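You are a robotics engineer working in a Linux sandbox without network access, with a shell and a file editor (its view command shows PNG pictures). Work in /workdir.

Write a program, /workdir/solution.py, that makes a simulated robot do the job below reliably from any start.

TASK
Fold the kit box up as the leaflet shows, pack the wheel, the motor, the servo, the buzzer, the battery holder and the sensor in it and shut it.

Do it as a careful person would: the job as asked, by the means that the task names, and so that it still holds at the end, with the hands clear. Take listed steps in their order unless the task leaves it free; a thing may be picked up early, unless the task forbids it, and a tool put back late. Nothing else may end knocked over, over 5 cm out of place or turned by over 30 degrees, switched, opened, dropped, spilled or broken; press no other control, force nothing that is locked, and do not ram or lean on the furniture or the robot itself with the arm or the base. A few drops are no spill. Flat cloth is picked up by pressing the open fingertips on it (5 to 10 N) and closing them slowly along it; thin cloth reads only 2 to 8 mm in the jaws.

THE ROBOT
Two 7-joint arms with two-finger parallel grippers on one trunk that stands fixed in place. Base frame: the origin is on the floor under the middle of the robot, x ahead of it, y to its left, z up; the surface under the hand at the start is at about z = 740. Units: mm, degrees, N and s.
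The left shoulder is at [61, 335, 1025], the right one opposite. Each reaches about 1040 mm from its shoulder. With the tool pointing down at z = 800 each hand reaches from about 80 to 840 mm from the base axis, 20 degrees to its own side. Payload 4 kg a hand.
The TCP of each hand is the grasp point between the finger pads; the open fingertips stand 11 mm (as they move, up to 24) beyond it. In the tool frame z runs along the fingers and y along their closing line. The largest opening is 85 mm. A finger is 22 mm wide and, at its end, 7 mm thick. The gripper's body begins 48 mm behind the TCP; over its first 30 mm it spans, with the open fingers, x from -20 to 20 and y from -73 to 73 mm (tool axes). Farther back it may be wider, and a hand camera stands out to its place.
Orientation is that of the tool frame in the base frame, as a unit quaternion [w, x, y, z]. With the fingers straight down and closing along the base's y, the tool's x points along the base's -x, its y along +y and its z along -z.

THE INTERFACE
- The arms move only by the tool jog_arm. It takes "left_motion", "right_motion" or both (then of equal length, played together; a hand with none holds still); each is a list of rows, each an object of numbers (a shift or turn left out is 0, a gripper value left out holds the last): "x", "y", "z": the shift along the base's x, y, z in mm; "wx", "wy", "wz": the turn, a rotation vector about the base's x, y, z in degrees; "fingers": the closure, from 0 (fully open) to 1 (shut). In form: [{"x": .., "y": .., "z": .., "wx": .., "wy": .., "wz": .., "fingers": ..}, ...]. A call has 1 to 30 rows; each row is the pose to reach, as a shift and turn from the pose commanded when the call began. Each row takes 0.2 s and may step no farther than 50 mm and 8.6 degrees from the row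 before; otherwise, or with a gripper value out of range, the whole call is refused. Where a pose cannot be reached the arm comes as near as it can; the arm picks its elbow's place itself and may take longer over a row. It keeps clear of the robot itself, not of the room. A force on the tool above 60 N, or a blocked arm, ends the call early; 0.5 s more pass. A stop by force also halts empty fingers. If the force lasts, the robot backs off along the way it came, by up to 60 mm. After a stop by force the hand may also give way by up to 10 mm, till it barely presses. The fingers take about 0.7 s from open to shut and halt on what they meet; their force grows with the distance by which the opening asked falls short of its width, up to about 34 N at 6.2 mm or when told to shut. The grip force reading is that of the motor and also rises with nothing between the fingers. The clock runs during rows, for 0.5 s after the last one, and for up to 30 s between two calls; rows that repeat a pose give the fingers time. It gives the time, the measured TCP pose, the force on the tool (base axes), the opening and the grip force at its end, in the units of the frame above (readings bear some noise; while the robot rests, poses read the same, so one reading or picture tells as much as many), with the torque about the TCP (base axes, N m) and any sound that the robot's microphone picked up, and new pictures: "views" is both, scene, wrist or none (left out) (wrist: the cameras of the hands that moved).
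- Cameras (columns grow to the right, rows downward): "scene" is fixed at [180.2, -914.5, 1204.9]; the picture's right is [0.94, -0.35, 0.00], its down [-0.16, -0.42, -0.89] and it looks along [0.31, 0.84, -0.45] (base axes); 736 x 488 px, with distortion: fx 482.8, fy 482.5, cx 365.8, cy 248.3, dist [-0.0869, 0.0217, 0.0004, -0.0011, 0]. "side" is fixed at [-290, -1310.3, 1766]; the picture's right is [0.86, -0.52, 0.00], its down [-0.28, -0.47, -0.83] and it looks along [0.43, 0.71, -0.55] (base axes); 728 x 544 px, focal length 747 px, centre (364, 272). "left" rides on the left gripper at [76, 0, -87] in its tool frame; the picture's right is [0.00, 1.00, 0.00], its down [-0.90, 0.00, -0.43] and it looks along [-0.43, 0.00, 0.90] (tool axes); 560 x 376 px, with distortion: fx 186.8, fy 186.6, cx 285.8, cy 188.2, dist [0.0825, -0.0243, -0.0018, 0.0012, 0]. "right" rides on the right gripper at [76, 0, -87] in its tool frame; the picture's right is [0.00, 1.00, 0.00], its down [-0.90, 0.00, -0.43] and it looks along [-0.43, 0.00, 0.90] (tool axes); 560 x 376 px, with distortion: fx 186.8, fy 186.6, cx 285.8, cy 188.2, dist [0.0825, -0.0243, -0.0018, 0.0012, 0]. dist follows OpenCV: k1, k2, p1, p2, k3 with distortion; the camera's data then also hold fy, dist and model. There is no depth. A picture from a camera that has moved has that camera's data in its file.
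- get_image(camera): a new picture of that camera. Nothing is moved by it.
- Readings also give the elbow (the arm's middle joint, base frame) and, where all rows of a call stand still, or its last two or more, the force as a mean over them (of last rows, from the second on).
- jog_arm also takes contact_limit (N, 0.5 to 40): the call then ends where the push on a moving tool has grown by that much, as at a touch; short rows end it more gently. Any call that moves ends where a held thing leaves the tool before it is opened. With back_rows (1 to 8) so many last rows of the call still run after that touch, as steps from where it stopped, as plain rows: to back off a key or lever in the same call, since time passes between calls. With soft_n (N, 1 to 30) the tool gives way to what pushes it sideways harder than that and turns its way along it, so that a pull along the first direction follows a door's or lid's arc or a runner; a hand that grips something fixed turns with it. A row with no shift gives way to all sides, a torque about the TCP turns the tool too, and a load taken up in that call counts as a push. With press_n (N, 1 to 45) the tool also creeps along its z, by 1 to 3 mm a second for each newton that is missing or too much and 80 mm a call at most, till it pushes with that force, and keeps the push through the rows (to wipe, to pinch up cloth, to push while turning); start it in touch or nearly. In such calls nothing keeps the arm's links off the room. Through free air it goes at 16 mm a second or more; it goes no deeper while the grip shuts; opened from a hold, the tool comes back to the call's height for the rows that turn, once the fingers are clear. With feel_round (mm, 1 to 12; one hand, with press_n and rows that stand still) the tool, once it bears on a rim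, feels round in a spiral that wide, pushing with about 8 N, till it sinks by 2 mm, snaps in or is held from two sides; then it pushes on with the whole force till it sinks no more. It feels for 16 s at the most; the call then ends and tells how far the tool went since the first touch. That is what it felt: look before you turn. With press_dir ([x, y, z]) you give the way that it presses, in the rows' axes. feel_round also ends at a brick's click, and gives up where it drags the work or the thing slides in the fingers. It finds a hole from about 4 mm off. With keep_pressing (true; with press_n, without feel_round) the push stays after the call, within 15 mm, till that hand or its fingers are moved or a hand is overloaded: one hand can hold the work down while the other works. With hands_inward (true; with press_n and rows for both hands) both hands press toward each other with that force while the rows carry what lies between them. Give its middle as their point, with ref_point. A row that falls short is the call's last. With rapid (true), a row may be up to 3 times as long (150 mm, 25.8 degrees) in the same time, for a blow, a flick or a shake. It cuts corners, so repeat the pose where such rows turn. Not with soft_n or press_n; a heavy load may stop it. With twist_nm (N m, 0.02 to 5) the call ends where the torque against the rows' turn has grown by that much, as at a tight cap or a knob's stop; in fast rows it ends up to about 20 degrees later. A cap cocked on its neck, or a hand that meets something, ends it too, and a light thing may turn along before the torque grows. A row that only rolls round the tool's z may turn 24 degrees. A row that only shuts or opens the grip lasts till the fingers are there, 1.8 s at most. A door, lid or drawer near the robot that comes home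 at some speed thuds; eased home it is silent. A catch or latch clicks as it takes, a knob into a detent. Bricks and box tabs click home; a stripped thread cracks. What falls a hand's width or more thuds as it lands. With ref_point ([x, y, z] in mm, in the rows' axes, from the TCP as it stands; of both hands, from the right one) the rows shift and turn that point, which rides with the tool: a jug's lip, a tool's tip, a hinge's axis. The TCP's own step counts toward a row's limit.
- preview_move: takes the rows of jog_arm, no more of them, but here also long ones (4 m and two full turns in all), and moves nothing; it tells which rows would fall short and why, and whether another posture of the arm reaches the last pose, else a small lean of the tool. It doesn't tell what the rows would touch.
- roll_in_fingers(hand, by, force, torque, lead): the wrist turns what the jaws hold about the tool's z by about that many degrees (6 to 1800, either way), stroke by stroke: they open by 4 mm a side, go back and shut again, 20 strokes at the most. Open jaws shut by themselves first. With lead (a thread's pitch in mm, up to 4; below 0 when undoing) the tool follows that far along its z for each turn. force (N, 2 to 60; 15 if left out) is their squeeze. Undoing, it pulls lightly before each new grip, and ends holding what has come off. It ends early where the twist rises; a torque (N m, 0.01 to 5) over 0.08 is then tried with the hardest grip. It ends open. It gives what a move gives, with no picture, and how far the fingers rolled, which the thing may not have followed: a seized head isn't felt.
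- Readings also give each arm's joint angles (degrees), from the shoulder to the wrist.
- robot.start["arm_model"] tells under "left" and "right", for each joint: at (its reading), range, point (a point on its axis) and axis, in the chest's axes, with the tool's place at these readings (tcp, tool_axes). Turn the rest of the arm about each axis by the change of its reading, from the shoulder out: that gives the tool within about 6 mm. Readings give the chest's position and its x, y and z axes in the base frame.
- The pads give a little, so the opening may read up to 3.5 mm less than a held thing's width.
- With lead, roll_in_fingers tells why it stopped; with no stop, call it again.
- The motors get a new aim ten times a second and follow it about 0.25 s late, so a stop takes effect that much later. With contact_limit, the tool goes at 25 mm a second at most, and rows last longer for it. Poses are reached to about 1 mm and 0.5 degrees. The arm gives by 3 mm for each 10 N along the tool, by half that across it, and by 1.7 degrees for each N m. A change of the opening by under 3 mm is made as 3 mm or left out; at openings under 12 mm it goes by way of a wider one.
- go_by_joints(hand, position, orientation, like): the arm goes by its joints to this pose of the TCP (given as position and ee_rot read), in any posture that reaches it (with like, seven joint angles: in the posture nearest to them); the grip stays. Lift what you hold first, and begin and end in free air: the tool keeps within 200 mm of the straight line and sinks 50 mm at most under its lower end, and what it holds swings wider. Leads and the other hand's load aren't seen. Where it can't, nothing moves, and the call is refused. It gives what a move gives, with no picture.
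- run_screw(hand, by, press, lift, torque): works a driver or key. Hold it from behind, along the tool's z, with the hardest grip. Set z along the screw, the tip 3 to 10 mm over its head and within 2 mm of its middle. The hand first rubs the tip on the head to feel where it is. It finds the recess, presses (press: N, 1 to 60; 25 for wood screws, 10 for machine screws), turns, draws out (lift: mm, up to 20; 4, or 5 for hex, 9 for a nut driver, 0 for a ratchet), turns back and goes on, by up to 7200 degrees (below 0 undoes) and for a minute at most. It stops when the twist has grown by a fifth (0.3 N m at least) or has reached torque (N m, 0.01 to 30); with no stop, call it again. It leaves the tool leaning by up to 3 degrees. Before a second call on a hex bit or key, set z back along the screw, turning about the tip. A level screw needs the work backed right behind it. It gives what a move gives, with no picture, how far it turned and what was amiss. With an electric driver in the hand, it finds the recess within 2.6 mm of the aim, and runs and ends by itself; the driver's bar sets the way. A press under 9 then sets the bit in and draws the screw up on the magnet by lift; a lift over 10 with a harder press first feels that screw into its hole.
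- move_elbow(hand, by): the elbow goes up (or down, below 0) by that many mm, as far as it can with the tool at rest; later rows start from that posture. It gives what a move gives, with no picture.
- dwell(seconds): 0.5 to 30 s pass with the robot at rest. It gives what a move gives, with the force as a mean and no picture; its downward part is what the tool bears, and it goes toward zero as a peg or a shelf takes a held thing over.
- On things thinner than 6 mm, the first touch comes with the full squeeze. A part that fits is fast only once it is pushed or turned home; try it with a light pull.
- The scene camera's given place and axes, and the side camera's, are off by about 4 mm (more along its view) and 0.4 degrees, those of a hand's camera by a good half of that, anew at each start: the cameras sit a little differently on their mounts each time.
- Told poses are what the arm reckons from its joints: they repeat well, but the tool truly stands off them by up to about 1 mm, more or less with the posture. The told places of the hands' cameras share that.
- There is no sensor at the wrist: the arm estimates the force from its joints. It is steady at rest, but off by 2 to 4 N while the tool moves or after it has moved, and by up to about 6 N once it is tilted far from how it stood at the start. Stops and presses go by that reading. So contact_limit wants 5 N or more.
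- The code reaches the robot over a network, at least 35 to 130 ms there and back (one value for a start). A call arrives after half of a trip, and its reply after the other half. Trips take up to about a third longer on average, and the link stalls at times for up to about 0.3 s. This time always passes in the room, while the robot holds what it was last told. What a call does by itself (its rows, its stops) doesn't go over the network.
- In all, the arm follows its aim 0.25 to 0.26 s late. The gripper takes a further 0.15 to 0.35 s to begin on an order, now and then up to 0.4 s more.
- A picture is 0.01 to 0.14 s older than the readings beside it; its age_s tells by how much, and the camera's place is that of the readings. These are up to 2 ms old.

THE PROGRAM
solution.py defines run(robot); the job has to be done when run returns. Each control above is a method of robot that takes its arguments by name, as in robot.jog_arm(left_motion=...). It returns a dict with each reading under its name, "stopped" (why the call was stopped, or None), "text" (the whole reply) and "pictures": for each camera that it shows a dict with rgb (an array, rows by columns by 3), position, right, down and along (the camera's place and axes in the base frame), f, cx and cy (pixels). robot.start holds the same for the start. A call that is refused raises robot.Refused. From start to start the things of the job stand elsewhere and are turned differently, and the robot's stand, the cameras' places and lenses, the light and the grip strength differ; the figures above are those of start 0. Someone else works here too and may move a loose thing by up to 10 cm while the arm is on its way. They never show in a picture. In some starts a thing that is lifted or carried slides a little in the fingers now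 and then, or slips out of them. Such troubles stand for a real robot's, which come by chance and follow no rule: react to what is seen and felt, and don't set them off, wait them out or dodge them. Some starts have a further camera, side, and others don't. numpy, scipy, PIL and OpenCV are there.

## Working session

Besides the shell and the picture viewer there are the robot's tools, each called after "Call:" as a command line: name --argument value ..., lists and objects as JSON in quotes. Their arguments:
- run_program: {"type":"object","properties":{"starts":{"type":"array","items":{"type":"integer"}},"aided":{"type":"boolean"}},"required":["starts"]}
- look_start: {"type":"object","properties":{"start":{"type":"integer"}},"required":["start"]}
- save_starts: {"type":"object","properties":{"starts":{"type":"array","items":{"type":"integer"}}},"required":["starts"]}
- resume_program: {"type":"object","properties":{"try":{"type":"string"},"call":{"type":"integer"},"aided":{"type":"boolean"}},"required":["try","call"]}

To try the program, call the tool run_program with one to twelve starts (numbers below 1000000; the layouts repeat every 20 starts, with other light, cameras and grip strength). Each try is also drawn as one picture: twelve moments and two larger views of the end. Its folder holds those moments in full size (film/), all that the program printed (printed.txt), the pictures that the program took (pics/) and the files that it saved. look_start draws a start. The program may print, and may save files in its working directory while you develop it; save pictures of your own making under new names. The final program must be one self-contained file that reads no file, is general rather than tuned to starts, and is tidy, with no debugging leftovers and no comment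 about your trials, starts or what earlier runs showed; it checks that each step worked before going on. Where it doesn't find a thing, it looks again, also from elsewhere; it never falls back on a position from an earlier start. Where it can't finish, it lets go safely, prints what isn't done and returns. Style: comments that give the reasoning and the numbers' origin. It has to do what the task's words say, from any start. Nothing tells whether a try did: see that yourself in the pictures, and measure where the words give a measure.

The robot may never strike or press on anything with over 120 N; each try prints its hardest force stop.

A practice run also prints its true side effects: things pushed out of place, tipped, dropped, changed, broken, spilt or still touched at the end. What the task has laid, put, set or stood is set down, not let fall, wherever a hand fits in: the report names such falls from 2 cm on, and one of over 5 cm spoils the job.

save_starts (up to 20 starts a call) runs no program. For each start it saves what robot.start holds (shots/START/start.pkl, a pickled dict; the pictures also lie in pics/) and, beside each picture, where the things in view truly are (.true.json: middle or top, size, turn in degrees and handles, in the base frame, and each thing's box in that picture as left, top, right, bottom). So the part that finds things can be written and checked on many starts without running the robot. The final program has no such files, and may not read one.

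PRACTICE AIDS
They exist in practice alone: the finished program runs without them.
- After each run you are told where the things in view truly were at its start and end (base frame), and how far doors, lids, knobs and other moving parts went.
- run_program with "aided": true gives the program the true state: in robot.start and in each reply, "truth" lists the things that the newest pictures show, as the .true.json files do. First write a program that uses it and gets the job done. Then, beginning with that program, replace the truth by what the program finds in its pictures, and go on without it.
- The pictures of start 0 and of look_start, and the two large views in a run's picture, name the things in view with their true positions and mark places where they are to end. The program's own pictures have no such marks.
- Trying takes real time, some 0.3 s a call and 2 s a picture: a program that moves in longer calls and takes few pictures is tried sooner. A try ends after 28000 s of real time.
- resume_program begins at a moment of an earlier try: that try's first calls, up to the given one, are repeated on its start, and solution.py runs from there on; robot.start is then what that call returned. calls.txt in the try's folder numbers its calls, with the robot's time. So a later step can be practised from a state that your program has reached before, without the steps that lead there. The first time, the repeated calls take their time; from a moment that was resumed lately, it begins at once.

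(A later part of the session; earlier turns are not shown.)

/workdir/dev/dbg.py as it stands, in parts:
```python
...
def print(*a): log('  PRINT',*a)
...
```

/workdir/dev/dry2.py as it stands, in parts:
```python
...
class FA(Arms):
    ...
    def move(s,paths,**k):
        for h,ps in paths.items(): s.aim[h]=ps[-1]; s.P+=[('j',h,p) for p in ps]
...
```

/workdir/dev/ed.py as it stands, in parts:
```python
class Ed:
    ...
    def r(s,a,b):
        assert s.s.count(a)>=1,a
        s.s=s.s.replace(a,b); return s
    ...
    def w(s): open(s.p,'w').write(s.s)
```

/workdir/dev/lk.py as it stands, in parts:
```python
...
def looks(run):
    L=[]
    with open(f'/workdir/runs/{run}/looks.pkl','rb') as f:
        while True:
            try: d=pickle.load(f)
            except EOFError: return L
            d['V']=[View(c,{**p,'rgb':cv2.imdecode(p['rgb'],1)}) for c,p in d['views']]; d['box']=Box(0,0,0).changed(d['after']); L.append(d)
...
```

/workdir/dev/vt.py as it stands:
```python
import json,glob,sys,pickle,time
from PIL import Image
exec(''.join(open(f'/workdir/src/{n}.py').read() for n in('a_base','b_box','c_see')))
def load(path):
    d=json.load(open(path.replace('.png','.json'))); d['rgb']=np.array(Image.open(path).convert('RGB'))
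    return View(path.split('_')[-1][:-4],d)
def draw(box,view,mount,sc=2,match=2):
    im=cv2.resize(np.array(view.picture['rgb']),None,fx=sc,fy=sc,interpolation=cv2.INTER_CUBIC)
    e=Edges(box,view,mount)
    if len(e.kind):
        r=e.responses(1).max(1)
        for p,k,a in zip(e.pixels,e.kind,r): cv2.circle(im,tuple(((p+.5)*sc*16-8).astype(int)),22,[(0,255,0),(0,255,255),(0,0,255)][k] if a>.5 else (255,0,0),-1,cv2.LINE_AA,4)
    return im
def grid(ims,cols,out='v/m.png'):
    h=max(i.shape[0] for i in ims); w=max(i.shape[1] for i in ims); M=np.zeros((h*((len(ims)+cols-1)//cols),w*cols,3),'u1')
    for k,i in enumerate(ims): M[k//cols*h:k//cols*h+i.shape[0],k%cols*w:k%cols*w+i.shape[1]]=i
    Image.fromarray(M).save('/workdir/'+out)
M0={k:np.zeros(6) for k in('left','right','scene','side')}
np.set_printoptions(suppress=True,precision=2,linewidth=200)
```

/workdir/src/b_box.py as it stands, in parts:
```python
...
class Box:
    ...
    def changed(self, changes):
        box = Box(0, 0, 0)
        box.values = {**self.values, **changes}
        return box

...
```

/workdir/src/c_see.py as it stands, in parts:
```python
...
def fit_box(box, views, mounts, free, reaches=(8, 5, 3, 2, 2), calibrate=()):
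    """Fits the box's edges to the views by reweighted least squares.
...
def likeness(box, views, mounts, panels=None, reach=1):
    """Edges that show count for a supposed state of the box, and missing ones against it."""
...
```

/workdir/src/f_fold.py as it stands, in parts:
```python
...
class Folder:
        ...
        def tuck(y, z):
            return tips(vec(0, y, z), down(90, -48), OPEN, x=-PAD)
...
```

Call:
resume_program --try "061_start0" --call 466 --aided true

```text
start 0: the program ran to its end; ended at 1201 s after 177 calls; force stops 0; side effects: none; picture: runs/063_start0/film.png
truly, at the start (base frame, mm): kit box middle [449.0, -160.0, 741.0], turned 172.0 degrees; wheel middle [654.0, 232.0, 758.0], turned -114.0 degrees; kit box inside top [449.0, -162.0, 743.0], turned 172.0 degrees; motor middle [569.0, 266.0, 760.0], turned -22.0 degrees; servo middle [537.0, 194.0, 759.0], turned -27.0 degrees; buzzer middle [620.0, 155.0, 758.0], turned -29.0 degrees; battery holder middle [481.0, 305.0, 758.0], turned -26.0 degrees; sensor middle [449.0, 231.0, 758.0], turned -21.0 degrees; kit box right front ear middle [343.0, -28.0, 741.0], turned to -0.0 degrees (shut 90.0, open 0.0); kit box front wall middle [465.0, -43.0, 741.0], turned to -0.0 degrees (shut 90.0, open 0.0); kit box wall top middle [469.0, -14.0, 741.0], turned to -0.0 degrees (shut 90.0, open 0.0); goods board middle [545.0, 233.0, 744.0], turned -114.0 degrees; kit box right side middle [327.0, -144.0, 741.0], turned to 0.0 degrees (shut 90.0, open 0.0); kit box inner wall middle [473.0, 16.0, 741.0], turned to -0.0 degrees (shut 90.0, open 0.0); kit box left front ear middle [586.0, -60.0, 741.0], turned to -0.0 degrees (shut 90.0, open 0.0); kit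 box right back ear middle [311.0, -261.0, 741.0], turned to 0.0 degrees (shut 90.0, open 0.0)
truly, at the end (base frame, mm): kit box lid flap middle [459.0, -126.0, 816.0], turned to 89.7 degrees (shut 90.0, open 0.0); kit box wall top middle [459.0, -116.0, 794.0], turned to 93.9 degrees (shut 90.0, open 0.0); kit box front wall middle [459.0, -113.0, 768.0], turned to 89.5 degrees (shut 90.0, open 0.0); kit box back wall middle [457.0, -298.0, 768.0], turned to 86.3 degrees (shut 90.0, open 0.0); kit box lid middle [458.0, -216.0, 816.0], turned to 79.3 degrees (shut 90.0, open 0.0); kit box right lid wing middle [366.0, -206.0, 797.0], turned to 91.3 degrees (shut 90.0, open 0.0); kit box left lid wing middle [551.0, -208.0, 797.0], turned to 88.0 degrees (shut 90.0, open 0.0); kit box right side middle [361.0, -203.0, 768.0], turned to 89.8 degrees (shut 90.0, open 0.0); kit box left side middle [554.0, -206.0, 768.0], turned to 89.8 degrees (shut 90.0, open 0.0); goods board middle [545.0, 232.0, 744.0], turned -114.0 degrees; box leaflet middle [854.0, -88.0, 873.0], turned -85.0 degrees
truly, parts that move: kit box right front ear turns from 90 (shut) to 0 (open) degrees: -0 at the start, -27.9 to 148.1 on the way, 89.6 at the end; kit box front wall turns from 90 (shut) to 0 (open) degrees: -0 at the start, -0 to 90.5 on the way, 89.5 at the end; kit box wall top turns from 90 (shut) to 0 (open) degrees: -0 at the start, -0 to 98.4 on the way, 93.9 at the end; kit box right side turns from 90 (shut) to 0 (open) degrees: 0 at the start, 0 to 146.9 on the way, 89.8 at the end; kit box inner wall turns from 90 (shut) to 0 (open) degrees: -0 at the start, -0.4 to 109 on the way, 84.3 at the end; kit box left front ear turns from 90 (shut) to 0 (open) degrees: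 -0 at the start, -47.4 to 148.4 on the way, 89.6 at the end; kit box right back ear turns from 90 (shut) to 0 (open) degrees: 0 at the start, -27.9 to 147.7 on the way, 89.4 at the end; kit box back wall turns from 90 (shut) to 0 (open) degrees: -0 at the start, -0.8 to 90.5 on the way, 86.3 at the end
```

```bash
cd /workdir && ./lg 170
```

```text
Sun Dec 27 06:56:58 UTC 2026
=== runs/063_start0
# shut call 466 t=0 real 0
    469 go_ e25 l[1,0,2]g85 r[-2,1,-3]g0 x=456 y=-198 yaw=-1 flap=59 ear--=85 ear+-=86 top=90 side-=89 side+=90 back=20 inner=89
    472 jog e25 l[1,0,2]g85 r[0,1,-2]g0
    475 go_ e108 l[1,-1,1]g85 r[0,1,-2]g0 front=90 ear-+=90 ear++=90
    478 jog e106 l[1,-1,1]g85 r[0,1,-2]g0
  look 479 456,-197,-0.9 d[0.3, 1.1, -0.0] err[-0.3, 0.9, 0.1] q0.86 (front 90) (top 90) (flap 59) (ear-- 85) (ear+- 86)
    482 go_ e222 l[0,-2,2]g85 r[0,0,-2]g0
    485 jog e222 l[1,-1,3]g85 r[0,0,-2]g0
    488 jog e206 l[2,-2,2]g85 r[0,-1,-2]g0
    491 jog e205 l[-2,5,26]g86 r[0,0,-2]g0 ear-+=91
    494 jog e206 l[1,0,24]g86 r[0,0,-2]g0
    497 jog e206 l[0,0,26]g86 r[0,0,-2]g0
    500 jog e206 l[0,0,26]g86 r[0,2,-1]g0 lid=26
    503 jog e206 l[0,0,26]g86 r[0,0,-2]g0 back=58 lid=42 wing-=92
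    506 jog e206 l[0,0,26]g86 r[0,0,-3]g0 back=69
    509 jog e206 l[0,0,26]g86 r[-1,0,-2]g0 back=81 lid=45
    512 jog e206 l[0,0,26]g86 r[0,-1,0]g0 back=86 lid=47
    515 jog e206 l[0,0,26]g86 r[-1,-2,-1]g40 back=90 lid=48
    518 jog e206 l[0,0,26]g86 r[0,0,1]g80 lid=60
    521 jog e206 l[1,0,26]g86 r[-1,-2,0]g68 lid=64
    524 jog e206 l[3,0,0]g85 r[-2,-2,2]g68 flap=58 ear--=90
    527 jog e240 l[2,-1,1]g85 r[-2,-1,0]g68 ear+-=90
    530 jog e240 l[3,-1,1]g85 r[-2,0,1]g68 y=-196 lid=69
    533 jog e210 l[2,4,2]g85 r[-3,-2,3]g67 flap=96 back=86 lid=74
    536 jog e211 l[2,0,6]g85 r[-3,-2,5]g67 flap=91 lid=79
    539 jog e211 l[2,-1,5]g85 r[-5,-3,11]g68
    542 jog e234 l[4,-2,2]g85 r[-5,-3,12]g68
    545 jog e234 l[3,-2,2]g85 r[-1,0,11]g72 y=-194 flap=90
    548 jog e102 l[-4,5,42]g86 r[2,0,8]g73 top=94 inner=85
    551 jog e102 l[-7,9,59]g86 r[2,-1,8]g73
  STOP 552 stopped in row 2 (left hand): the held thing left the tool; the commanded pose is now the measured one
    554 jog e111 l[2,-1,2]g85 r[0,-1,2]g72 wing+=88
    557 jog e110 l[1,-1,2]g85 r[-2,-1,2]g72
    560 jog e110 l[1,0,2]g85 r[-1,1,-2]g70
    563 go_ e129 l[0,-1,1]g85 r[-1,1,-1]g70
    566 jog e129 l[1,-2,1]g85 r[-1,1,-1]g70
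    570 go_ e130 l[1,-2,2]g85 r[0,0,-1]g70
    573 jog e130 l[1,-2,2]g85 r[0,0,0]g85
  look 574 457,-194,-0.5 d[-0.0, 0.0, 0.0] err[0.7, -0.1, 0.5] q0.80 back=87/86 lid=103/79 flap=87/90 (front 90) (inner 84)
  CHECK FAILED 574
    577 go_ e130 l[1,-2,1]g85 r[1,0,-2]g85
    580 jog e130 l[1,-2,1]g85 r[-1,1,-3]g0
    583 go_ e111 l[2,0,1]g85 r[-1,2,-3]g0
    586 jog e111 l[1,0,1]g85 r[-1,2,-3]g0
  look 587 457,-193,-0.7 d[0.2, 0.6, -0.1]  q0.77 (front 90) (inner 84) (lid 79)
    590 go_ e224 l[2,-2,2]g85 r[0,2,-2]g0
    593 jog e224 l[2,-2,2]g85 r[0,2,-2]g0
    596 jog e208 l[3,-1,3]g85 r[0,1,-2]g0
    599 jog e207 l[1,6,21]g86 r[0,1,-2]g0
    602 jog e208 l[0,5,20]g87 r[0,1,-2]g0
    605 jog e209 l[0,5,20]g88 r[0,1,-2]g0
  PRINT Freeing the hands: the holding fingers have slipped off
    608 jog e209 l[-1,7,24]g88 r[1,1,-2]g12
    611 jog e209 l[-1,7,24]g88 r[-1,0,-2]g12
    614 jog e209 l[-1,7,24]g88 r[-1,0,-2]g12
  STOP 615 stopped in row 3 (left hand): the held thing left the tool; the commanded pose is now the measured one
    617 jog e208 l[2,0,1]g85 r[-1,0,-2]g12 flap=90
    620 jog e215 l[2,-1,1]g85 r[-1,0,-1]g12
  gap 620 85.2
    623 jog e215 l[2,-1,1]g85 r[-1,0,-1]g12
    626 jog e255 l[3,-2,2]g85 r[-1,0,-2]g12
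    629 jog e255 l[2,-2,2]g85 r[-1,0,-2]g12
    632 go_ e131 l[0,-1,1]g85 r[-1,0,-2]g12
    635 jog e131 l[0,-2,1]g85 r[-1,1,-2]g12
    639 go_ e131 l[1,-2,1]g85 r[1,0,-1]g12
    642 jog e131 l[0,-2,1]g85 r[0,0,-1]g85
  look 643 458,-206,-0.6 d[-0.0, -0.1, 0.0]  q0.72 back=88/86 lid=93/79 flap=87/90 (front 90)
  peak 60
# finished 643 1200.6 162
```

```bash
cd /workdir && cat dev/ed.py && python3 - <<'P'
import sys; sys.path.insert(0,'dev')
from ed import Ed
e=Ed('f_fold')
e.r('''        self.move("left", tuck(100, 103), tuck(73, 92), step=6)
        for y, z, lid in ((79, 75, 81), (80, 74, 85)):''','''        self.move("left", tuck(100, 103), tuck(68, 92), step=6)
        for y, z, lid in ((71, 77, 82), (76, 75, 86)):''')
e.w()
P
./mkd '' shut 061_start0 shut
```

```text
class Ed:
    def __init__(s,p): s.p='/workdir/src/'+p+'.py'; s.s=open(s.p).read()
    def r(s,a,b):
        assert s.s.count(a)>=1,a
        s.s=s.s.replace(a,b); return s
    def between(s,a,b,new):
        i=s.s.index(a); j=s.s.index(b,i+1) if b else len(s.s); s.s=s.s[:i]+new+s.s[j:]; return s
    def w(s): open(s.p,'w').write(s.s)resume at call 466
```

Call:
resume_program --try "061_start0" --call 466 --aided true

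```text
start 0: the program ran to its end; ended at 1306 s after 336 calls; force stops 0; side effects: none; picture: runs/064_start0/film.png
truly, at the start (base frame, mm): kit box middle [449.0, -160.0, 741.0], turned 172.0 degrees; wheel middle [654.0, 232.0, 758.0], turned -114.0 degrees; kit box inside top [449.0, -162.0, 743.0], turned 172.0 degrees; motor middle [569.0, 266.0, 760.0], turned -22.0 degrees; servo middle [537.0, 194.0, 759.0], turned -27.0 degrees; buzzer middle [620.0, 155.0, 758.0], turned -29.0 degrees; battery holder middle [481.0, 305.0, 758.0], turned -26.0 degrees; sensor middle [449.0, 231.0, 758.0], turned -21.0 degrees; kit box right front ear middle [343.0, -28.0, 741.0], turned to -0.0 degrees (shut 90.0, open 0.0); kit box front wall middle [465.0, -43.0, 741.0], turned to -0.0 degrees (shut 90.0, open 0.0); kit box wall top middle [469.0, -14.0, 741.0], turned to -0.0 degrees (shut 90.0, open 0.0); goods board middle [545.0, 233.0, 744.0], turned -114.0 degrees; kit box right side middle [327.0, -144.0, 741.0], turned to 0.0 degrees (shut 90.0, open 0.0); kit box inner wall middle [473.0, 16.0, 741.0], turned to -0.0 degrees (shut 90.0, open 0.0); kit box left front ear middle [586.0, -60.0, 741.0], turned to -0.0 degrees (shut 90.0, open 0.0); kit box right back ear middle [311.0, -261.0, 741.0], turned to 0.0 degrees (shut 90.0, open 0.0)
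truly, at the end (base frame, mm): kit box inside top [458.0, -193.0, 743.0], turned 179.0 degrees; kit box wall top middle [459.0, -103.0, 794.0], turned to 91.8 degrees (shut 90.0, open 0.0); kit box lid flap middle [459.0, -111.0, 771.0], turned to 86.4 degrees (shut 90.0, open 0.0); kit box front wall middle [460.0, -100.0, 768.0], turned to 89.5 degrees (shut 90.0, open 0.0); kit box inner wall middle [459.0, -107.0, 768.0], turned to 87.9 degrees (shut 90.0, open 0.0); kit box lid middle [458.0, -199.0, 794.0], turned to 92.8 degrees (shut 90.0, open 0.0); kit box back wall middle [456.0, -284.0, 768.0], turned to 87.6 degrees (shut 90.0, open 0.0); kit box right lid wing middle [366.0, -194.0, 773.0], turned to 91.3 degrees (shut 90.0, open 0.0); kit box left lid wing middle [550.0, -197.0, 773.0], turned to 88.0 degrees (shut 90.0, open 0.0); kit box right side middle [361.0, -190.0, 768.0], turned to 89.5 degrees (shut 90.0, open 0.0); kit box left side middle [555.0, -194.0, 768.0], turned to 89.5 degrees (shut 90.0, open 0.0); goods board middle [545.0, 232.0, 744.0], turned -114.0 degrees; box leaflet middle [854.0, -88.0, 873.0], turned -85.0 degrees
truly, parts that move: kit box right front ear turns from 90 (shut) to 0 (open) degrees: -0 at the start, -0 to -0 on the way, -0 at the end; kit box front wall turns from 90 (shut) to 0 (open) degrees: -0 at the start, -0 to 90.5 on the way, 89.5 at the end; kit box wall top turns from 90 (shut) to 0 (open) degrees: -0 at the start, -0 to 91.9 on the way, 91.8 at the end; kit box right side turns from 90 (shut) to 0 (open) degrees: 0 at the start, 0 to 89.5 on the way, 89.5 at the end; kit box inner wall turns from 90 (shut) to 0 (open) degrees: -0 at the start, -0 to 89.1 on the way, 87.9 at the end; kit box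 left front ear turns from 90 (shut) to 0 (open) degrees: -0 at the start, -0 to 90.1 on the way, 89.6 at the end; kit box right back ear turns from 90 (shut) to 0 (open) degrees: 0 at the start, 0 to 90 on the way, 89.5 at the end; kit box left back ear turns from 90 (shut) to 0 (open) degrees: 85.8 at the start, 85.8 to 90 on the way, 89.5 at the end
```

```bash
cd /workdir && ./lg 170 | tail -22
```

```text
    749 jog e211 l[2,-1,3]g85 r[-1,0,-1]g65 y=-193
    752 jog e214 l[2,-1,2]g85 r[-1,-1,-1]g65
    755 jog e239 l[2,-1,3]g85 r[0,1,-1]g65
    758 jog e239 l[1,-1,3]g85 r[-1,0,-2]g71
    761 jog e98 l[1,-1,2]g85 r[-1,0,-2]g71
    764 jog e95 l[0,-2,2]g85 r[-1,0,-2]g71
    767 jog e114 l[1,0,2]g85 r[0,1,-2]g71
    770 jog e114 l[1,0,2]g85 r[-1,0,-3]g71
    773 go_ e130 l[1,-1,1]g85 r[0,0,-3]g71
    776 jog e132 l[1,0,2]g85 r[0,0,-2]g71
    780 go_ e132 l[1,0,2]g85 r[-1,0,0]g71
    783 jog e132 l[1,0,2]g85 r[1,0,-1]g85
  look 784 458,-192,-0.9 d[0.1, 0.0, -0.0] err[-0.3, -0.3, 0.1] q0.90 back=88/88 lid=126/93 flap=87/86 (front 90) (inner 88)
  CHECK FAILED 784
FAIL it hasn't worked in 3 tries
  gap 784 85.2
    787 jog e132 l[1,0,2]g85 r[0,0,-1]g85
    790 jog e144 l[1,-1,0]g85 r[0,0,-1]g85
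    793 jog e144 l[1,-1,0]g85 r[0,0,-1]g85
    796 jog e144 l[1,-1,0]g85 r[0,0,-1]g85
    799 jog e144 l[1,-1,0]g85 r[-1,2,-2]g85
    802 jog e144 l[1,-1,0]g85 r[-1,2,-2]g85
```

```bash
cd /workdir && ./lg 170 | sed -n '18,42p'; grep look runs/064*/log.txt; cat dev/lk.py; python3 dev/lk.py 064 $(grep "lid=.*flap=87" runs/064*/log.txt | grep look | awk '{print $2}' | head -1)
```

```text
    509 jog e207 l[0,0,24]g86 r[0,0,-1]g0 back=81 lid=44
    512 jog e207 l[0,0,24]g86 r[0,-1,1]g0 back=86 lid=46
    515 jog e207 l[0,0,25]g86 r[0,0,0]g40 back=90 lid=48
    518 jog e207 l[0,0,24]g86 r[-1,1,2]g80 lid=60
    521 jog e207 l[1,0,24]g86 r[-2,0,-1]g68 lid=64
    524 jog e206 l[2,1,0]g85 r[-3,0,1]g68 flap=58 lid=63
    527 jog e241 l[2,-2,2]g85 r[-2,1,0]g68 ear+-=90 lid=64
    530 jog e241 l[2,-2,2]g85 r[-1,0,0]g68 y=-196 lid=68
    533 jog e209 l[3,4,4]g85 r[-2,-3,1]g67 y=-198 flap=106 back=86 lid=74
    536 jog e207 l[3,3,0]g85 r[-2,-3,8]g67 lid=80
    539 jog e210 l[3,2,1]g85 r[-2,-3,8]g67 flap=92 lid=83
  STOP 540 stopped in row 1 (right hand): the held thing left the tool; the commanded pose is now the measured one
    542 jog e235 l[2,-1,2]g85 r[0,-1,0]g65 back=88 lid=85
    545 jog e237 l[3,-2,2]g85 r[0,-1,0]g65
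    548 jog e237 l[2,-2,2]g85 r[0,0,0]g71 y=-196 flap=91 lid=87
    551 jog e96 l[1,-1,2]g85 r[0,0,-1]g71 lid=89
    554 jog e94 l[2,-1,3]g85 r[0,0,-1]g71 flap=87 lid=93
    557 jog e113 l[2,-2,0]g85 r[0,0,-1]g71 wing+=88
    560 jog e113 l[2,-2,0]g85 r[0,1,-2]g71
    563 go_ e128 l[1,-2,1]g85 r[1,1,-2]g71
    566 jog e129 l[2,-2,2]g85 r[1,1,-2]g71
    570 go_ e129 l[2,-2,2]g85 r[-1,-1,-1]g71
    573 jog e129 l[2,-1,2]g85 r[-1,0,-1]g85
  look 574 456,-197,-0.7 d[-0.2, 0.0, -0.1] err[-0.8, -0.7, 0.3] q0.84 back=88/88 lid=119/93 flap=87/87 (front 90)
  CHECK FAILED 574
  look 479 456,-197,-0.9 d[0.4, 1.1, -0.1] err[-0.3, 0.9, 0.1] q0.88 (front 90) (top 90) (flap 59) (ear-- 85) (ear+- 86)
  look 574 456,-197,-0.7 d[-0.2, 0.0, -0.1] err[-0.8, -0.7, 0.3] q0.84 back=88/88 lid=119/93 flap=87/87 (front 90)
  look 587 459,-196,-0.9 d[2.4, 0.9, -0.2]  q0.83 (front 90) (lid 93)
  look 679 457,-195,-0.8 d[-0.0, 0.0, 0.0]  q0.82 back=88/88 lid=121/93 flap=87/86 (front 90)
  look 692 457,-193,-0.8 d[0.3, 1.3, -0.0]  q0.89 (front 90) (lid 93)
  look 784 458,-192,-0.9 d[0.1, 0.0, -0.0] err[-0.3, -0.3, 0.1] q0.90 back=88/88 lid=126/93 flap=87/86 (front 90) (inner 88)
# lk.py run n1 n2 ... : draw the looks
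exec(open('/workdir/dev/vt.py').read())
def looks(run):
    L=[]
    with open(f'/workdir/runs/{run}/looks.pkl','rb') as f:
        while True:
            try: d=pickle.load(f)
            except EOFError: return L
            d['V']=[View(c,{**p,'rgb':cv2.imdecode(p['rgb'],1)}) for c,p in d['views']]; d['box']=Box(0,0,0).changed(d['after']); L.append(d)
if sys.argv[0].endswith('lk.py'):
    L=looks(sys.argv[1]); ims=[]
    for d in L:
        if str(d['n']) in sys.argv[2:]:
            ims+=[draw(d['box'],v,d['mounts'][v.camera],sc=1.5) for v in d['V']]
    grid(ims,2)Traceback (most recent call last):
  File "/workdir/dev/lk.py", line 11, in <module>
    L=looks(sys.argv[1]); ims=[]
  File "/workdir/dev/lk.py", line 5, in looks
    with open(f'/workdir/runs/{run}/looks.pkl','rb') as f:
         ~~~~^^^^^^^^^^^^^^^^^^^^^^^^^^^^^^^^^^^^^^^
FileNotFoundError: [Errno 2] No such file or directory: '/workdir/runs/064/looks.pkl'
```

View /workdir/v/m.png

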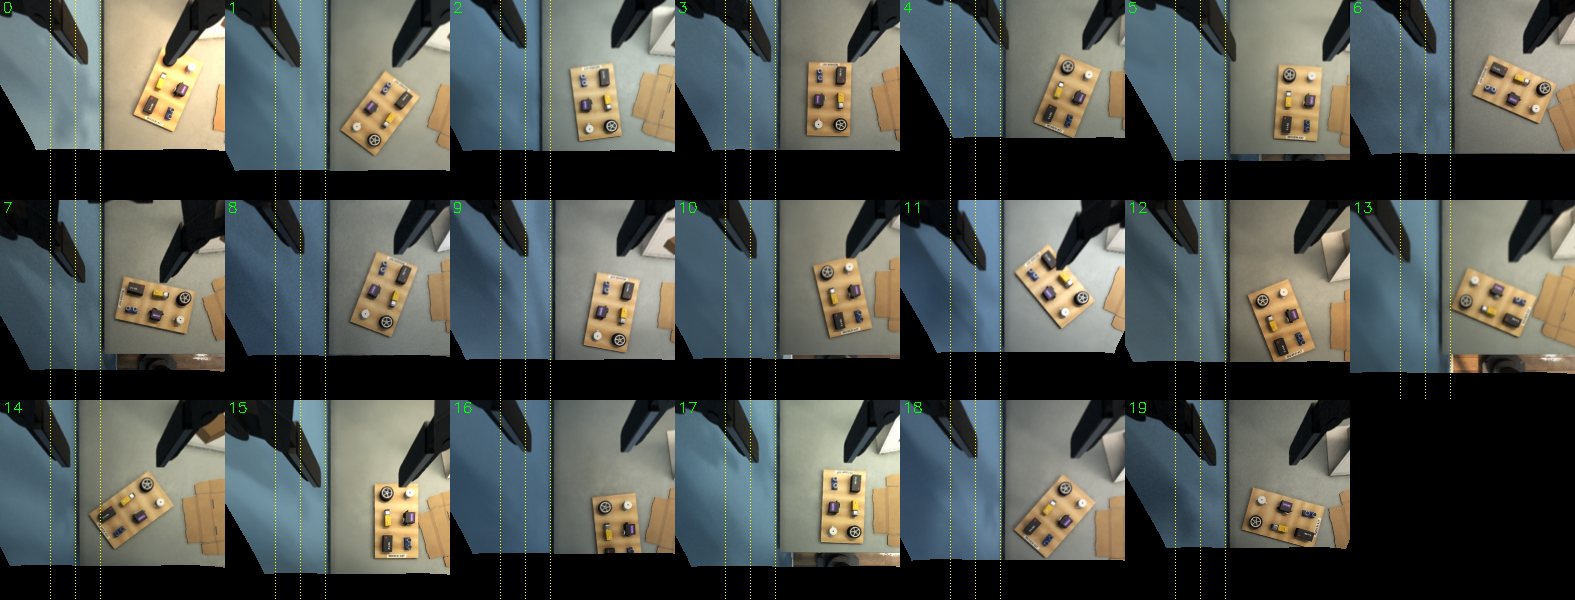

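```bash
cd /workdir && cat dev/vt.py | head -30; cat > dev/s1.py <<'P'
import sys; sys.argv[0]='x'
exec(open('/workdir/dev/lk.py').read())
for run,ns in (('061_start0',(504,529)),('061_start1',(498,)),('062_start1',(565,)),('063_start0',(574,643)),('064_start0',(574,679))):
    for d in looks(run):
        if d['n'] in ns:
            b=d['box'].changed(dict(back=88,lid=92,flap=87))
            b,_,q=fit_box(b,d['V'],d['mounts'],dict(x=5,y=5,yaw=2))
            R={(bk,l):likeness(b.changed(dict(back=bk,lid=l)),d['V'],d['mounts'],None,2) for bk,l in [(88,l) for l in range(92,58,-2)]+[(bk,l) for bk in range(20,86,4) for l in range(24,70,6)]}
            best=sorted(R,key=R.get)[::-1][:3]
            print(run,d['n'],{k:round(d['T'].get(k,-1)) for k in('back','lid')},round(q,2),'shut',round(R[88,92]),[(k,round(R[k])) for k in best])
P
time python3 dev/s1.py; python3 dev/lk.py 063_start0 574 643
```

```text
import json,glob,sys,pickle,time
from PIL import Image
exec(''.join(open(f'/workdir/src/{n}.py').read() for n in('a_base','b_box','c_see')))
def load(path):
    d=json.load(open(path.replace('.png','.json'))); d['rgb']=np.array(Image.open(path).convert('RGB'))
    return View(path.split('_')[-1][:-4],d)
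def draw(box,view,mount,sc=2,match=2):
    im=cv2.resize(np.array(view.picture['rgb']),None,fx=sc,fy=sc,interpolation=cv2.INTER_CUBIC)
    e=Edges(box,view,mount)
    if len(e.kind):
        r=e.responses(1).max(1)
        for p,k,a in zip(e.pixels,e.kind,r): cv2.circle(im,tuple(((p+.5)*sc*16-8).astype(int)),22,[(0,255,0),(0,255,255),(0,0,255)][k] if a>.5 else (255,0,0),-1,cv2.LINE_AA,4)
    return im
def grid(ims,cols,out='v/m.png'):
    h=max(i.shape[0] for i in ims); w=max(i.shape[1] for i in ims); M=np.zeros((h*((len(ims)+cols-1)//cols),w*cols,3),'u1')
    for k,i in enumerate(ims): M[k//cols*h:k//cols*h+i.shape[0],k%cols*w:k%cols*w+i.shape[1]]=i
    Image.fromarray(M).save('/workdir/'+out)
M0={k:np.zeros(6) for k in('left','right','scene','side')}
np.set_printoptions(suppress=True,precision=2,linewidth=200)
061_start0 504 {'back': 83, 'lid': 62} 0.46 shut 54 [((88, 60), 107), ((84, 66), 100), ((88, 62), 93)]
061_start0 529 {'back': 49, 'lid': 51} 0.61 shut 58 [((68, 30), 88), ((36, 66), 83), ((52, 48), 82)]
061_start1 498 {'back': 86, 'lid': 79} 0.84 shut 90 [((88, 78), 131), ((88, 76), 130), ((88, 80), 129)]
062_start1 565 {'back': 88, 'lid': 93} 0.91 shut 92 [((88, 80), 117), ((88, 82), 115), ((88, 86), 115)]
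063_start0 574 {'back': 86, 'lid': 79} 0.79 shut 92 [((88, 76), 137), ((88, 74), 135), ((88, 72), 122)]
063_start0 643 {'back': 86, 'lid': 79} 0.72 shut 87 [((88, 74), 149), ((88, 76), 146), ((88, 72), 127)]
064_start0 574 {'back': 88, 'lid': 93} 0.85 shut 96 [((88, 86), 116), ((88, 76), 112), ((88, 74), 110)]
064_start0 679 {'back': 88, 'lid': 93} 0.82 shut 93 [((88, 86), 113), ((88, 76), 108), ((88, 84), 107)]
real	0m34.638s
user	0m34.296s
sys	0m0.437s
```

View /workdir/v/m.png

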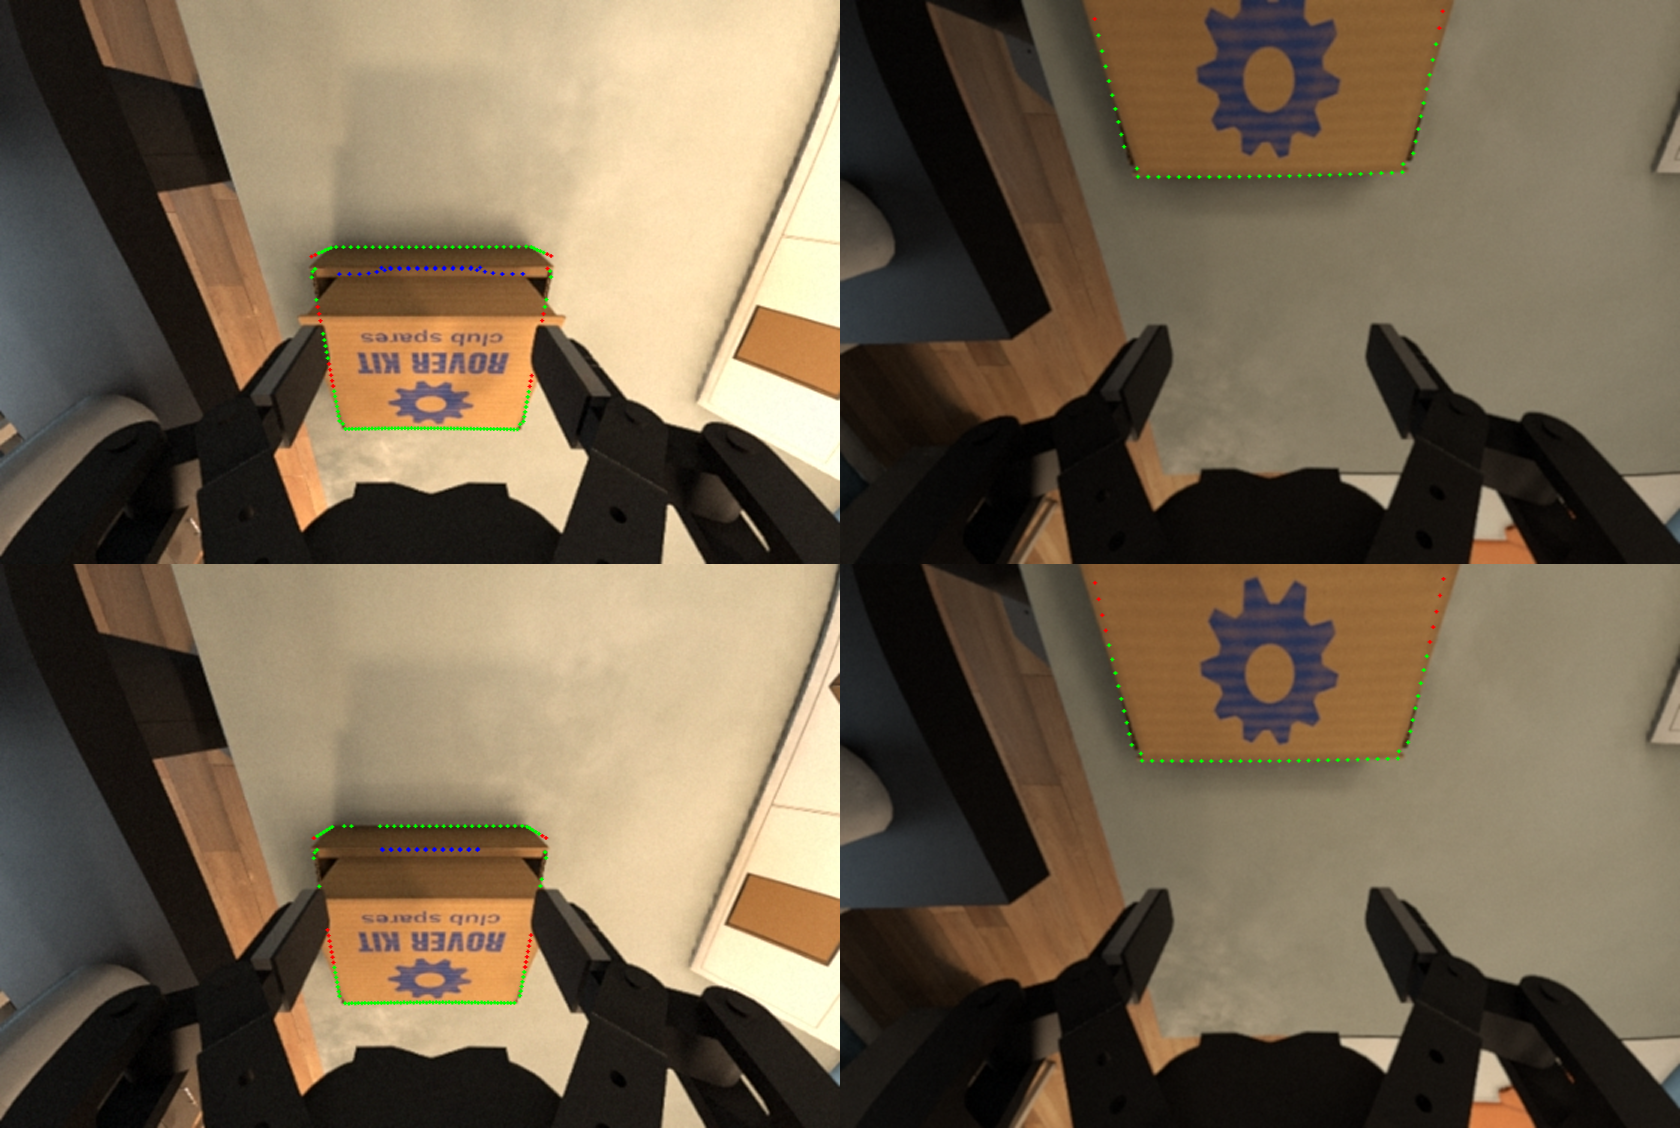

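```bash
cd /workdir && grep -v hardest runs/061_start0/log.txt | sed -n '/# pack-buz/,/# shut/p' | cut -c1-200; grep -v hardest runs/061_start1/log.txt | sed -n '/# pack-mot/,/# shut/p' | cut -c1-200; cat src/d_parts.py
```

```text
# pack-buz call 425 t=985 real 766
  see 428 buz r120 0.29 [620.0, 155.0] g9 err[0.0, 0.0],1 z9 tilt0
  gap 433 30.0
  STOP 437 stopped in row 7 (left hand): the held thing left the tool; the commanded pose is now the measured one
  short 437 49.2 limit 6
  STOP 439 stopped in row 12 (left hand): the force on the tool changed by as much as was asked; the commanded pose now l
  short 439 7.5 limit 6
  look 445 456,-198,-1.0 d[0.3, -0.4, 0.0] err[0.0, 0.4, 0.0] q0.95 (front 90) (top 90) (flap 59) (ear-- 85) (ear+- 86)
  see 445 buz r100 0.28 [415.0, -151.0] g3 err[-0.2, -0.2],0 z3 tilt0 in box [-42.0, 46.0]
# pack-sen call 445 t=1036 real 799
  see 448 sen r120 0.40 [448.0, 231.0] g9 err[-0.9, -0.0],1 z9 tilt0
  gap 453 22.0
  STOP 457 stopped in row 19 (left hand): the force on the tool changed by as much as was asked; the commanded pose now l
  look 463 456,-198,-0.9 d[-0.3, -0.4, 0.0] err[-0.3, -0.0, 0.1] q0.96 (front 90) (top 90) (flap 59) (ear-- 85) (ear+- 86)
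  see 463 sen r100 0.41 [504.0, -156.0] g3 err[-0.4, 0.8],0 z3 tilt0 in box [47.0, 43.0]
# all call 463 t=1083 real 830
  look 466 455,-198,-0.9 d[-0.4, -0.1, 0.1] err[-0.6, -0.1, 0.1] q0.82 (top 90) (flap 59) (ear-- 85) (ear+- 86)
  see 466 bat r100 0.19 [455.0, -247.0] g3 err[0.8, 0.4],0 z3 tilt0 in box [1.0, -49.0]
  see 466 whe r100 0.20 [401.0, -222.0] g3 err[0.0, -0.2],1 z3 tilt0 in box [-54.0, -25.0]
  see 466 ser r100 0.15 [508.0, -225.0] g3 err[-0.2, -0.2],2 z3 tilt0 in box [53.0, -26.0]
  see 466 mot r100 0.25 [460.0, -164.0] g3 err[0.5, -0.3],-2 z3 tilt0 in box [4.0, 34.0]
  see 466 buz r100 0.27 [415.0, -151.0] g3 err[-0.2, -0.2],1 z3 tilt0 in box [-41.0, 47.0]
  see 466 sen r100 0.41 [504.0, -156.0] g3 err[-0.3, 0.9],0 z3 tilt0 in box [48.0, 43.0]
# shut call 466 t=1086 real 840
# pack-mot call 383 t=892 real 700
  see 386 mot r120 0.22 [421.0, 259.0] g9 err[-1.5, -0.2],0 z9 tilt0
  gap 391 22.0
  STOP 395 stopped in row 19 (left hand): the force on the tool changed by as much as was asked; the commanded pose now l
  short 395 8.1 limit 6
  look 401 457,-198,-0.0 d[0.1, 0.2, 0.0] err[0.1, -0.5, -0.0] q0.95 (top 90) (ear-- 85) (ear+- 86)
  see 401 mot r100 0.27 [462.0, -158.0] g3 err[0.7, 0.4],-1 z3 tilt0 in box [4.0, 39.0]
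# pack-buz call 401 t=927 real 723
  see 404 buz r120 0.29 [396.0, 380.0] g9 err[-0.5, 0.7],0 z9 tilt0
  gap 409 30.0
  STOP 413 stopped in row 19 (left hand): the force on the tool changed by as much as was asked; the commanded pose now l
  look 419 457,-198,-0.0 d[-0.2, -0.4, -0.0] err[-0.1, -0.9, -0.0] q0.95 (top 90) (ear-- 85) (ear+- 86)
  see 419 buz r100 0.28 [415.0, -152.0] g3 err[-0.2, 0.0],2 z3 tilt0 in box [-42.0, 46.0]
  elbow 371.9
# pack-sen call 419 t=975 real 752
  see 422 sen r120 0.34 [546.0, 266.0] g9 err[-0.4, -0.4],0 z9 tilt0
  gap 427 22.0
  STOP 428 stopped in row 11 (left hand): the held thing left the tool; the commanded pose is now the measured one
  gap 429 0.0
  look 433 457,-198,-0.0 d[0.2, 0.4, 0.0] err[0.1, -0.5, -0.0] q0.95 (top 90) (ear-- 85) (ear+- 86)
  see 433 sen r100 NONE -0.14 ([487.0, -48.0, 749.0], 0) 
  see 436 sen r280 NONE -0.19 ([487.0, -48.0, 749.0], 0) 
  see 439 sen r280 0.33 [487.0, -49.0] g0 err[-0.6, 0.1],2 z0 tilt0
  see 442 sen r120 0.33 [487.0, -46.0] g0 err[2.5, 0.1],0 z0 tilt0
  gap 447 22.0
  look 457 457,-198,-0.0 d[-0.3, -0.1, -0.0] err[-0.2, -0.6, -0.0] q0.98 (top 90) (ear-- 85) (ear+- 86)
  see 457 sen r100 0.34 [505.0, -155.0] g3 err[0.8, -0.4],0 z3 tilt0 in box [49.0, 42.0]
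# all call 457 t=1068 real 824
  look 460 457,-198,-0.0 d[0.2, -0.1, -0.0] err[-0.0, -0.7, -0.0] q0.96 (top 90) (ear-- 85) (ear+- 86)
  see 460 bat r100 0.30 [457.0, -234.0] g3 err[0.1, 1.0],-1 z3 tilt0 in box [0.0, -36.0]
  see 460 whe r100 0.21 [403.0, -221.0] g3 err[-0.1, -0.5],1 z3 tilt0 in box [-54.0, -24.0]
  see 460 ser r100 0.20 [510.0, -223.0] g3 err[0.8, -0.3],-2 z3 tilt0 in box [53.0, -25.0]
  see 460 mot r100 0.27 [461.0, -158.0] g3 err[0.5, 0.5],-1 z3 tilt0 in box [4.0, 39.0]
  see 460 buz r100 0.28 [415.0, -152.0] g3 err[0.0, -0.1],0 z3 tilt0 in box [-42.0, 46.0]
  see 460 sen r100 0.34 [506.0, -155.0] g3 err[0.7, -0.6],0 z3 tilt0 in box [49.0, 42.0]
# shut call 460 t=1073 real 834
# ---------------------------------------------------------------------------- seeing the parts

BLACK, WHITE, STEEL = (45, 45, 45), (205, 205, 200), (140, 142, 145)
YELLOW, BLUE, PURPLE, RED = (205, 160, 25), (35, 55, 115), (85, 45, 120), (170, 45, 40)
LILAC, WOOD, GREY, SHADED_CARD = (160, 140, 175), (170, 130, 80), (130, 132, 122), (105, 75, 45)
# What a part may lie on: its height above the table, and its colour.
BOARD, BARE, FLOOR = (9.0, WOOD), (0.0, GREY), (2 * HALF, SHADED_CARD)


def block(x0, x1, y0, y1):
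    return np.array([(x0, y0), (x1, y0), (x1, y1), (x0, y1)], float)


def disc(radius, x=0.0, y=0.0, step=15):
    angles = np.arange(0, 360, step)
    return vec(x, y) + radius * np.stack([cos(angles), sin(angles)], 1)


class Part:
    """A part as upright prisms (outline, foot, top, colour), measured on rectified pictures.

    Its x runs along its long side.  `grips` gives its width between the jaws for each turn of the
    hand against it, the best first.  `slot` is its place and turn in the box frame.
    `least` lies half way between its own score in a picture and that of other things.
    """

    def __init__(self, name, prisms, grips, slot, least):
        self.name, self.prisms, self.grips, self.slot, self.least = name, prisms, grips, slot, least
        self.height = max(top for _, _, top, _ in prisms)
        self.outline = np.vstack([outline for outline, *_ in prisms])

    def drawn(self, yaw, ground, cell, eye):
        """A picture in the plane of the part's top, and a weight that spans it and 6 mm more.

        The eye's place counts from the middle of the part's foot.
        """
        fine, half = 4, int(48 / cell)
        image = np.full(((2 * half + 1) * fine,) * 2 + (3,), ground, np.uint8)
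        covered = np.zeros(image.shape[:2], np.uint8)
        for outline, foot, top, colour in self.prisms:
            for z in np.linspace(foot, top, 1 + int((top - foot) / 2)):
                corners = turned(outline, yaw)
                corners += (eye[:2] - corners) * (self.height - z) / (eye[2] - z)
                corners = np.round((corners / cell + half + 0.5) * fine - 0.5).astype(np.int32)
                cv2.fillPoly(image, [corners], [c * (1 if z == top else 0.65) for c in colour])
                cv2.fillPoly(covered, [corners], 1)
        outside, inside = (cv2.distanceTransform(mask, cv2.DIST_L2, 3) * cell / fine
                           for mask in (1 - covered, covered))
        # Shadows and neighbours spoil the rim, so the part's own markings count for more.
        weight = 0.45 * (outside < 6) + 0.55 * (inside > 2)
        image, weight = (cv2.resize(a.astype(np.float32), (2 * half + 1,) * 2,
                                    interpolation=cv2.INTER_AREA) for a in (image, weight))
        return tones(cv2.GaussianBlur(image, (0, 0), 0.7)), weight / weight.sum()


# The slots leave room for the fingers beside each part, and for the lid's wings and flap along the
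# walls.  The back row is filled first, so that no part is carried over another, and in each row
# the middle, where the fingers need the neighbours' places.
PARTS = [
    Part("battery holder",
         [(block(-31, 31, -17, 17), 0, 17, BLACK), (block(-22, 5, -7.5, -2.5), 17, 17, STEEL),
          (block(17, 26, 5.5, 10), 17, 18, RED)],
         grips={0: 34, 90: 62}, slot=(0, -38, 90), least=0.55),
    Part("wheel",
         [(disc(25), 0, 18, BLACK), (disc(19.5), 18, 18, WHITE), (disc(17), 18, 18, (70, 60, 50))]
         + [(turned(block(0, 18, -1, 1), yaw), 18, 18, WHITE) for yaw in range(0, 360, 72)]
         + [(disc(5), 18, 18, WHITE), (disc(2), 18, 18, BLACK)],
         grips=dict.fromkeys((0, 90, 45, 135), 50), slot=(-54, -24, 0), least=0.6),
    Part("servo",
         [(block(-16.5, 0.5, 19, 21), 2, 18, WHITE), (block(-27, 27, 5.5, 8), 0, 19, BLACK),
          (block(-20, 20, -21, 15), 0, 20, BLACK), (block(-15, 15, -15, -1), 20, 20, PURPLE),
          (block(-13, 13, -10.5, -5.5), 20, 20, LILAC)],
         grips={0: 42, 90: 54}, slot=(53, -26, 0), least=0.6),
    Part("motor",
         [(block(24, 29, -9, 9), 2, 17, BLACK), (block(7, 25, -10, 10), 1, 18, STEEL),
          (block(-30, 7, -11, 11), 0, 19, YELLOW), (disc(2.7, -19), 19, 23, WHITE)],
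         grips={0: 22, 90: 60}, slot=(4, 37, 90), least=0.65),
    Part("buzzer",
         [(block(-22, 22, -3.5, 3.5), 0, 2, WHITE), (disc(15), 0, 18, WHITE),
          (disc(2.5), 18, 18, BLACK)],
         grips=dict.fromkeys((0, 45, 135, 90), 30), slot=(-42, 46, 90), least=0.65),
    Part("sensor",
         [(block(-24, 24, -11, 11), 0, 5, BLUE)]
         + [prism for x in (-13, 13)
            for prism in ((disc(8, x), 5, 18, STEEL), (disc(6.5, x), 18, 18, BLACK))],
         grips={0: 22, 90: 48}, slot=(47, 44, 90), least=0.5),
]


def tones(rgb):
    """Lightness and two hues on a log scale, where exposure and colour cast are mere offsets.

    The hues weigh more, as shade changes them less.
    """
    return np.log(rgb + 30) @ np.float32([[0.33, 1.8, -1.8], [0.33, 0, 3.6], [0.33, -1.8, -1.8]])


def correlation(image, pattern, weight):
    """The weighted, normalised correlation of a pattern with each place of an image."""
    def summed(values, kernel):
        return cv2.filter2D(values, -1, kernel, borderType=cv2.BORDER_REPLICATE)
    pattern = pattern - (pattern * weight[..., None]).sum((0, 1))
    contrast = (pattern ** 2 * weight[..., None]).sum()
    product = sum(summed(image[..., k], pattern[..., k] * weight) for k in range(3))
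    spread = summed((image ** 2).sum(2), weight) - (summed(image, weight) ** 2).sum(2)
    # A faint likeness, as of a stain or a shadow, is to count for little.
    return product / np.sqrt(contrast * np.maximum(spread, 0.5 * contrast))


class Sighting:
    """Where a part seems to lie; `merit` is above 0 where it looks like enough to itself."""

    def __init__(self, part, score, place, yaw, ground):
        self.merit, self.place, self.yaw, self.ground = score - part.least, place, yaw, ground
        self.outline = place + turned(part.outline, yaw)


def match_part(part, view, mount, middle, reach, cell, yaws, ground, count=1):
    """The best matches within `reach` of a place, in the view rectified at the part's top."""
    z, cells = TABLE + ground[0] + part.height, int((reach + 48) / cell)
    steps = cell * np.arange(-cells, cells + 1)
    x, y = np.meshgrid(middle[0] + steps, middle[1] + steps)
    pixels = view.project(np.stack([x, y, np.full(x.shape, z)], -1), mount)
    image = tones(sample(view.rgb, pixels))
    eye = view.mounted(mount)[0] - vec(*middle, TABLE + ground[0])
    scores = np.array([correlation(image, *part.drawn(yaw, ground[1], cell, eye)) for yaw in yaws])
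    within = view.holds(pixels, 12) & (np.hypot(x - middle[0], y - middle[1]) <= reach)
    best, found = np.where(within, scores.max(0), -1), []
    for _ in range(count):
        at = np.unravel_index(best.argmax(), best.shape)
        yaw = yaws[scores[:, at[0], at[1]].argmax()]
        found.append(Sighting(part, best[at], vec(x[at], y[at]), yaw, ground))
        best[np.hypot(x - x[at], y - y[at]) < 25] = -1
    return found


def spot_part(part, view, mount, middle, reach, box):
    """Looks for a part coarsely all round a place, then finely where it looks likeliest."""
    def grounds(place):
        return [FLOOR] if (abs(box.local(place)) < 90).all() else [BOARD, BARE]

    def matches(place, reach, cell, yaws, count=1):
        found = [seen for ground in grounds(place)
                 for seen in match_part(part, view, mount, place, reach, cell, yaws, ground, count)]
        return sorted(found, key=lambda seen: -seen.merit)[:count]
    # The ends of most parts look alike from afar, so both ways round are tried again.
    steps = np.r_[-15:16:5, 165:196:5]
    seen = max((matches(seen.place, 16, 1.2, seen.yaw + steps)[0]
                for seen in matches(middle, reach, 2.5, range(0, 360, 15), 3)),
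               key=lambda seen: seen.merit)
    return match_part(part, view, mount, seen.place, 2, 0.7, seen.yaw + np.arange(-3, 4),
                      seen.ground)[0]
```

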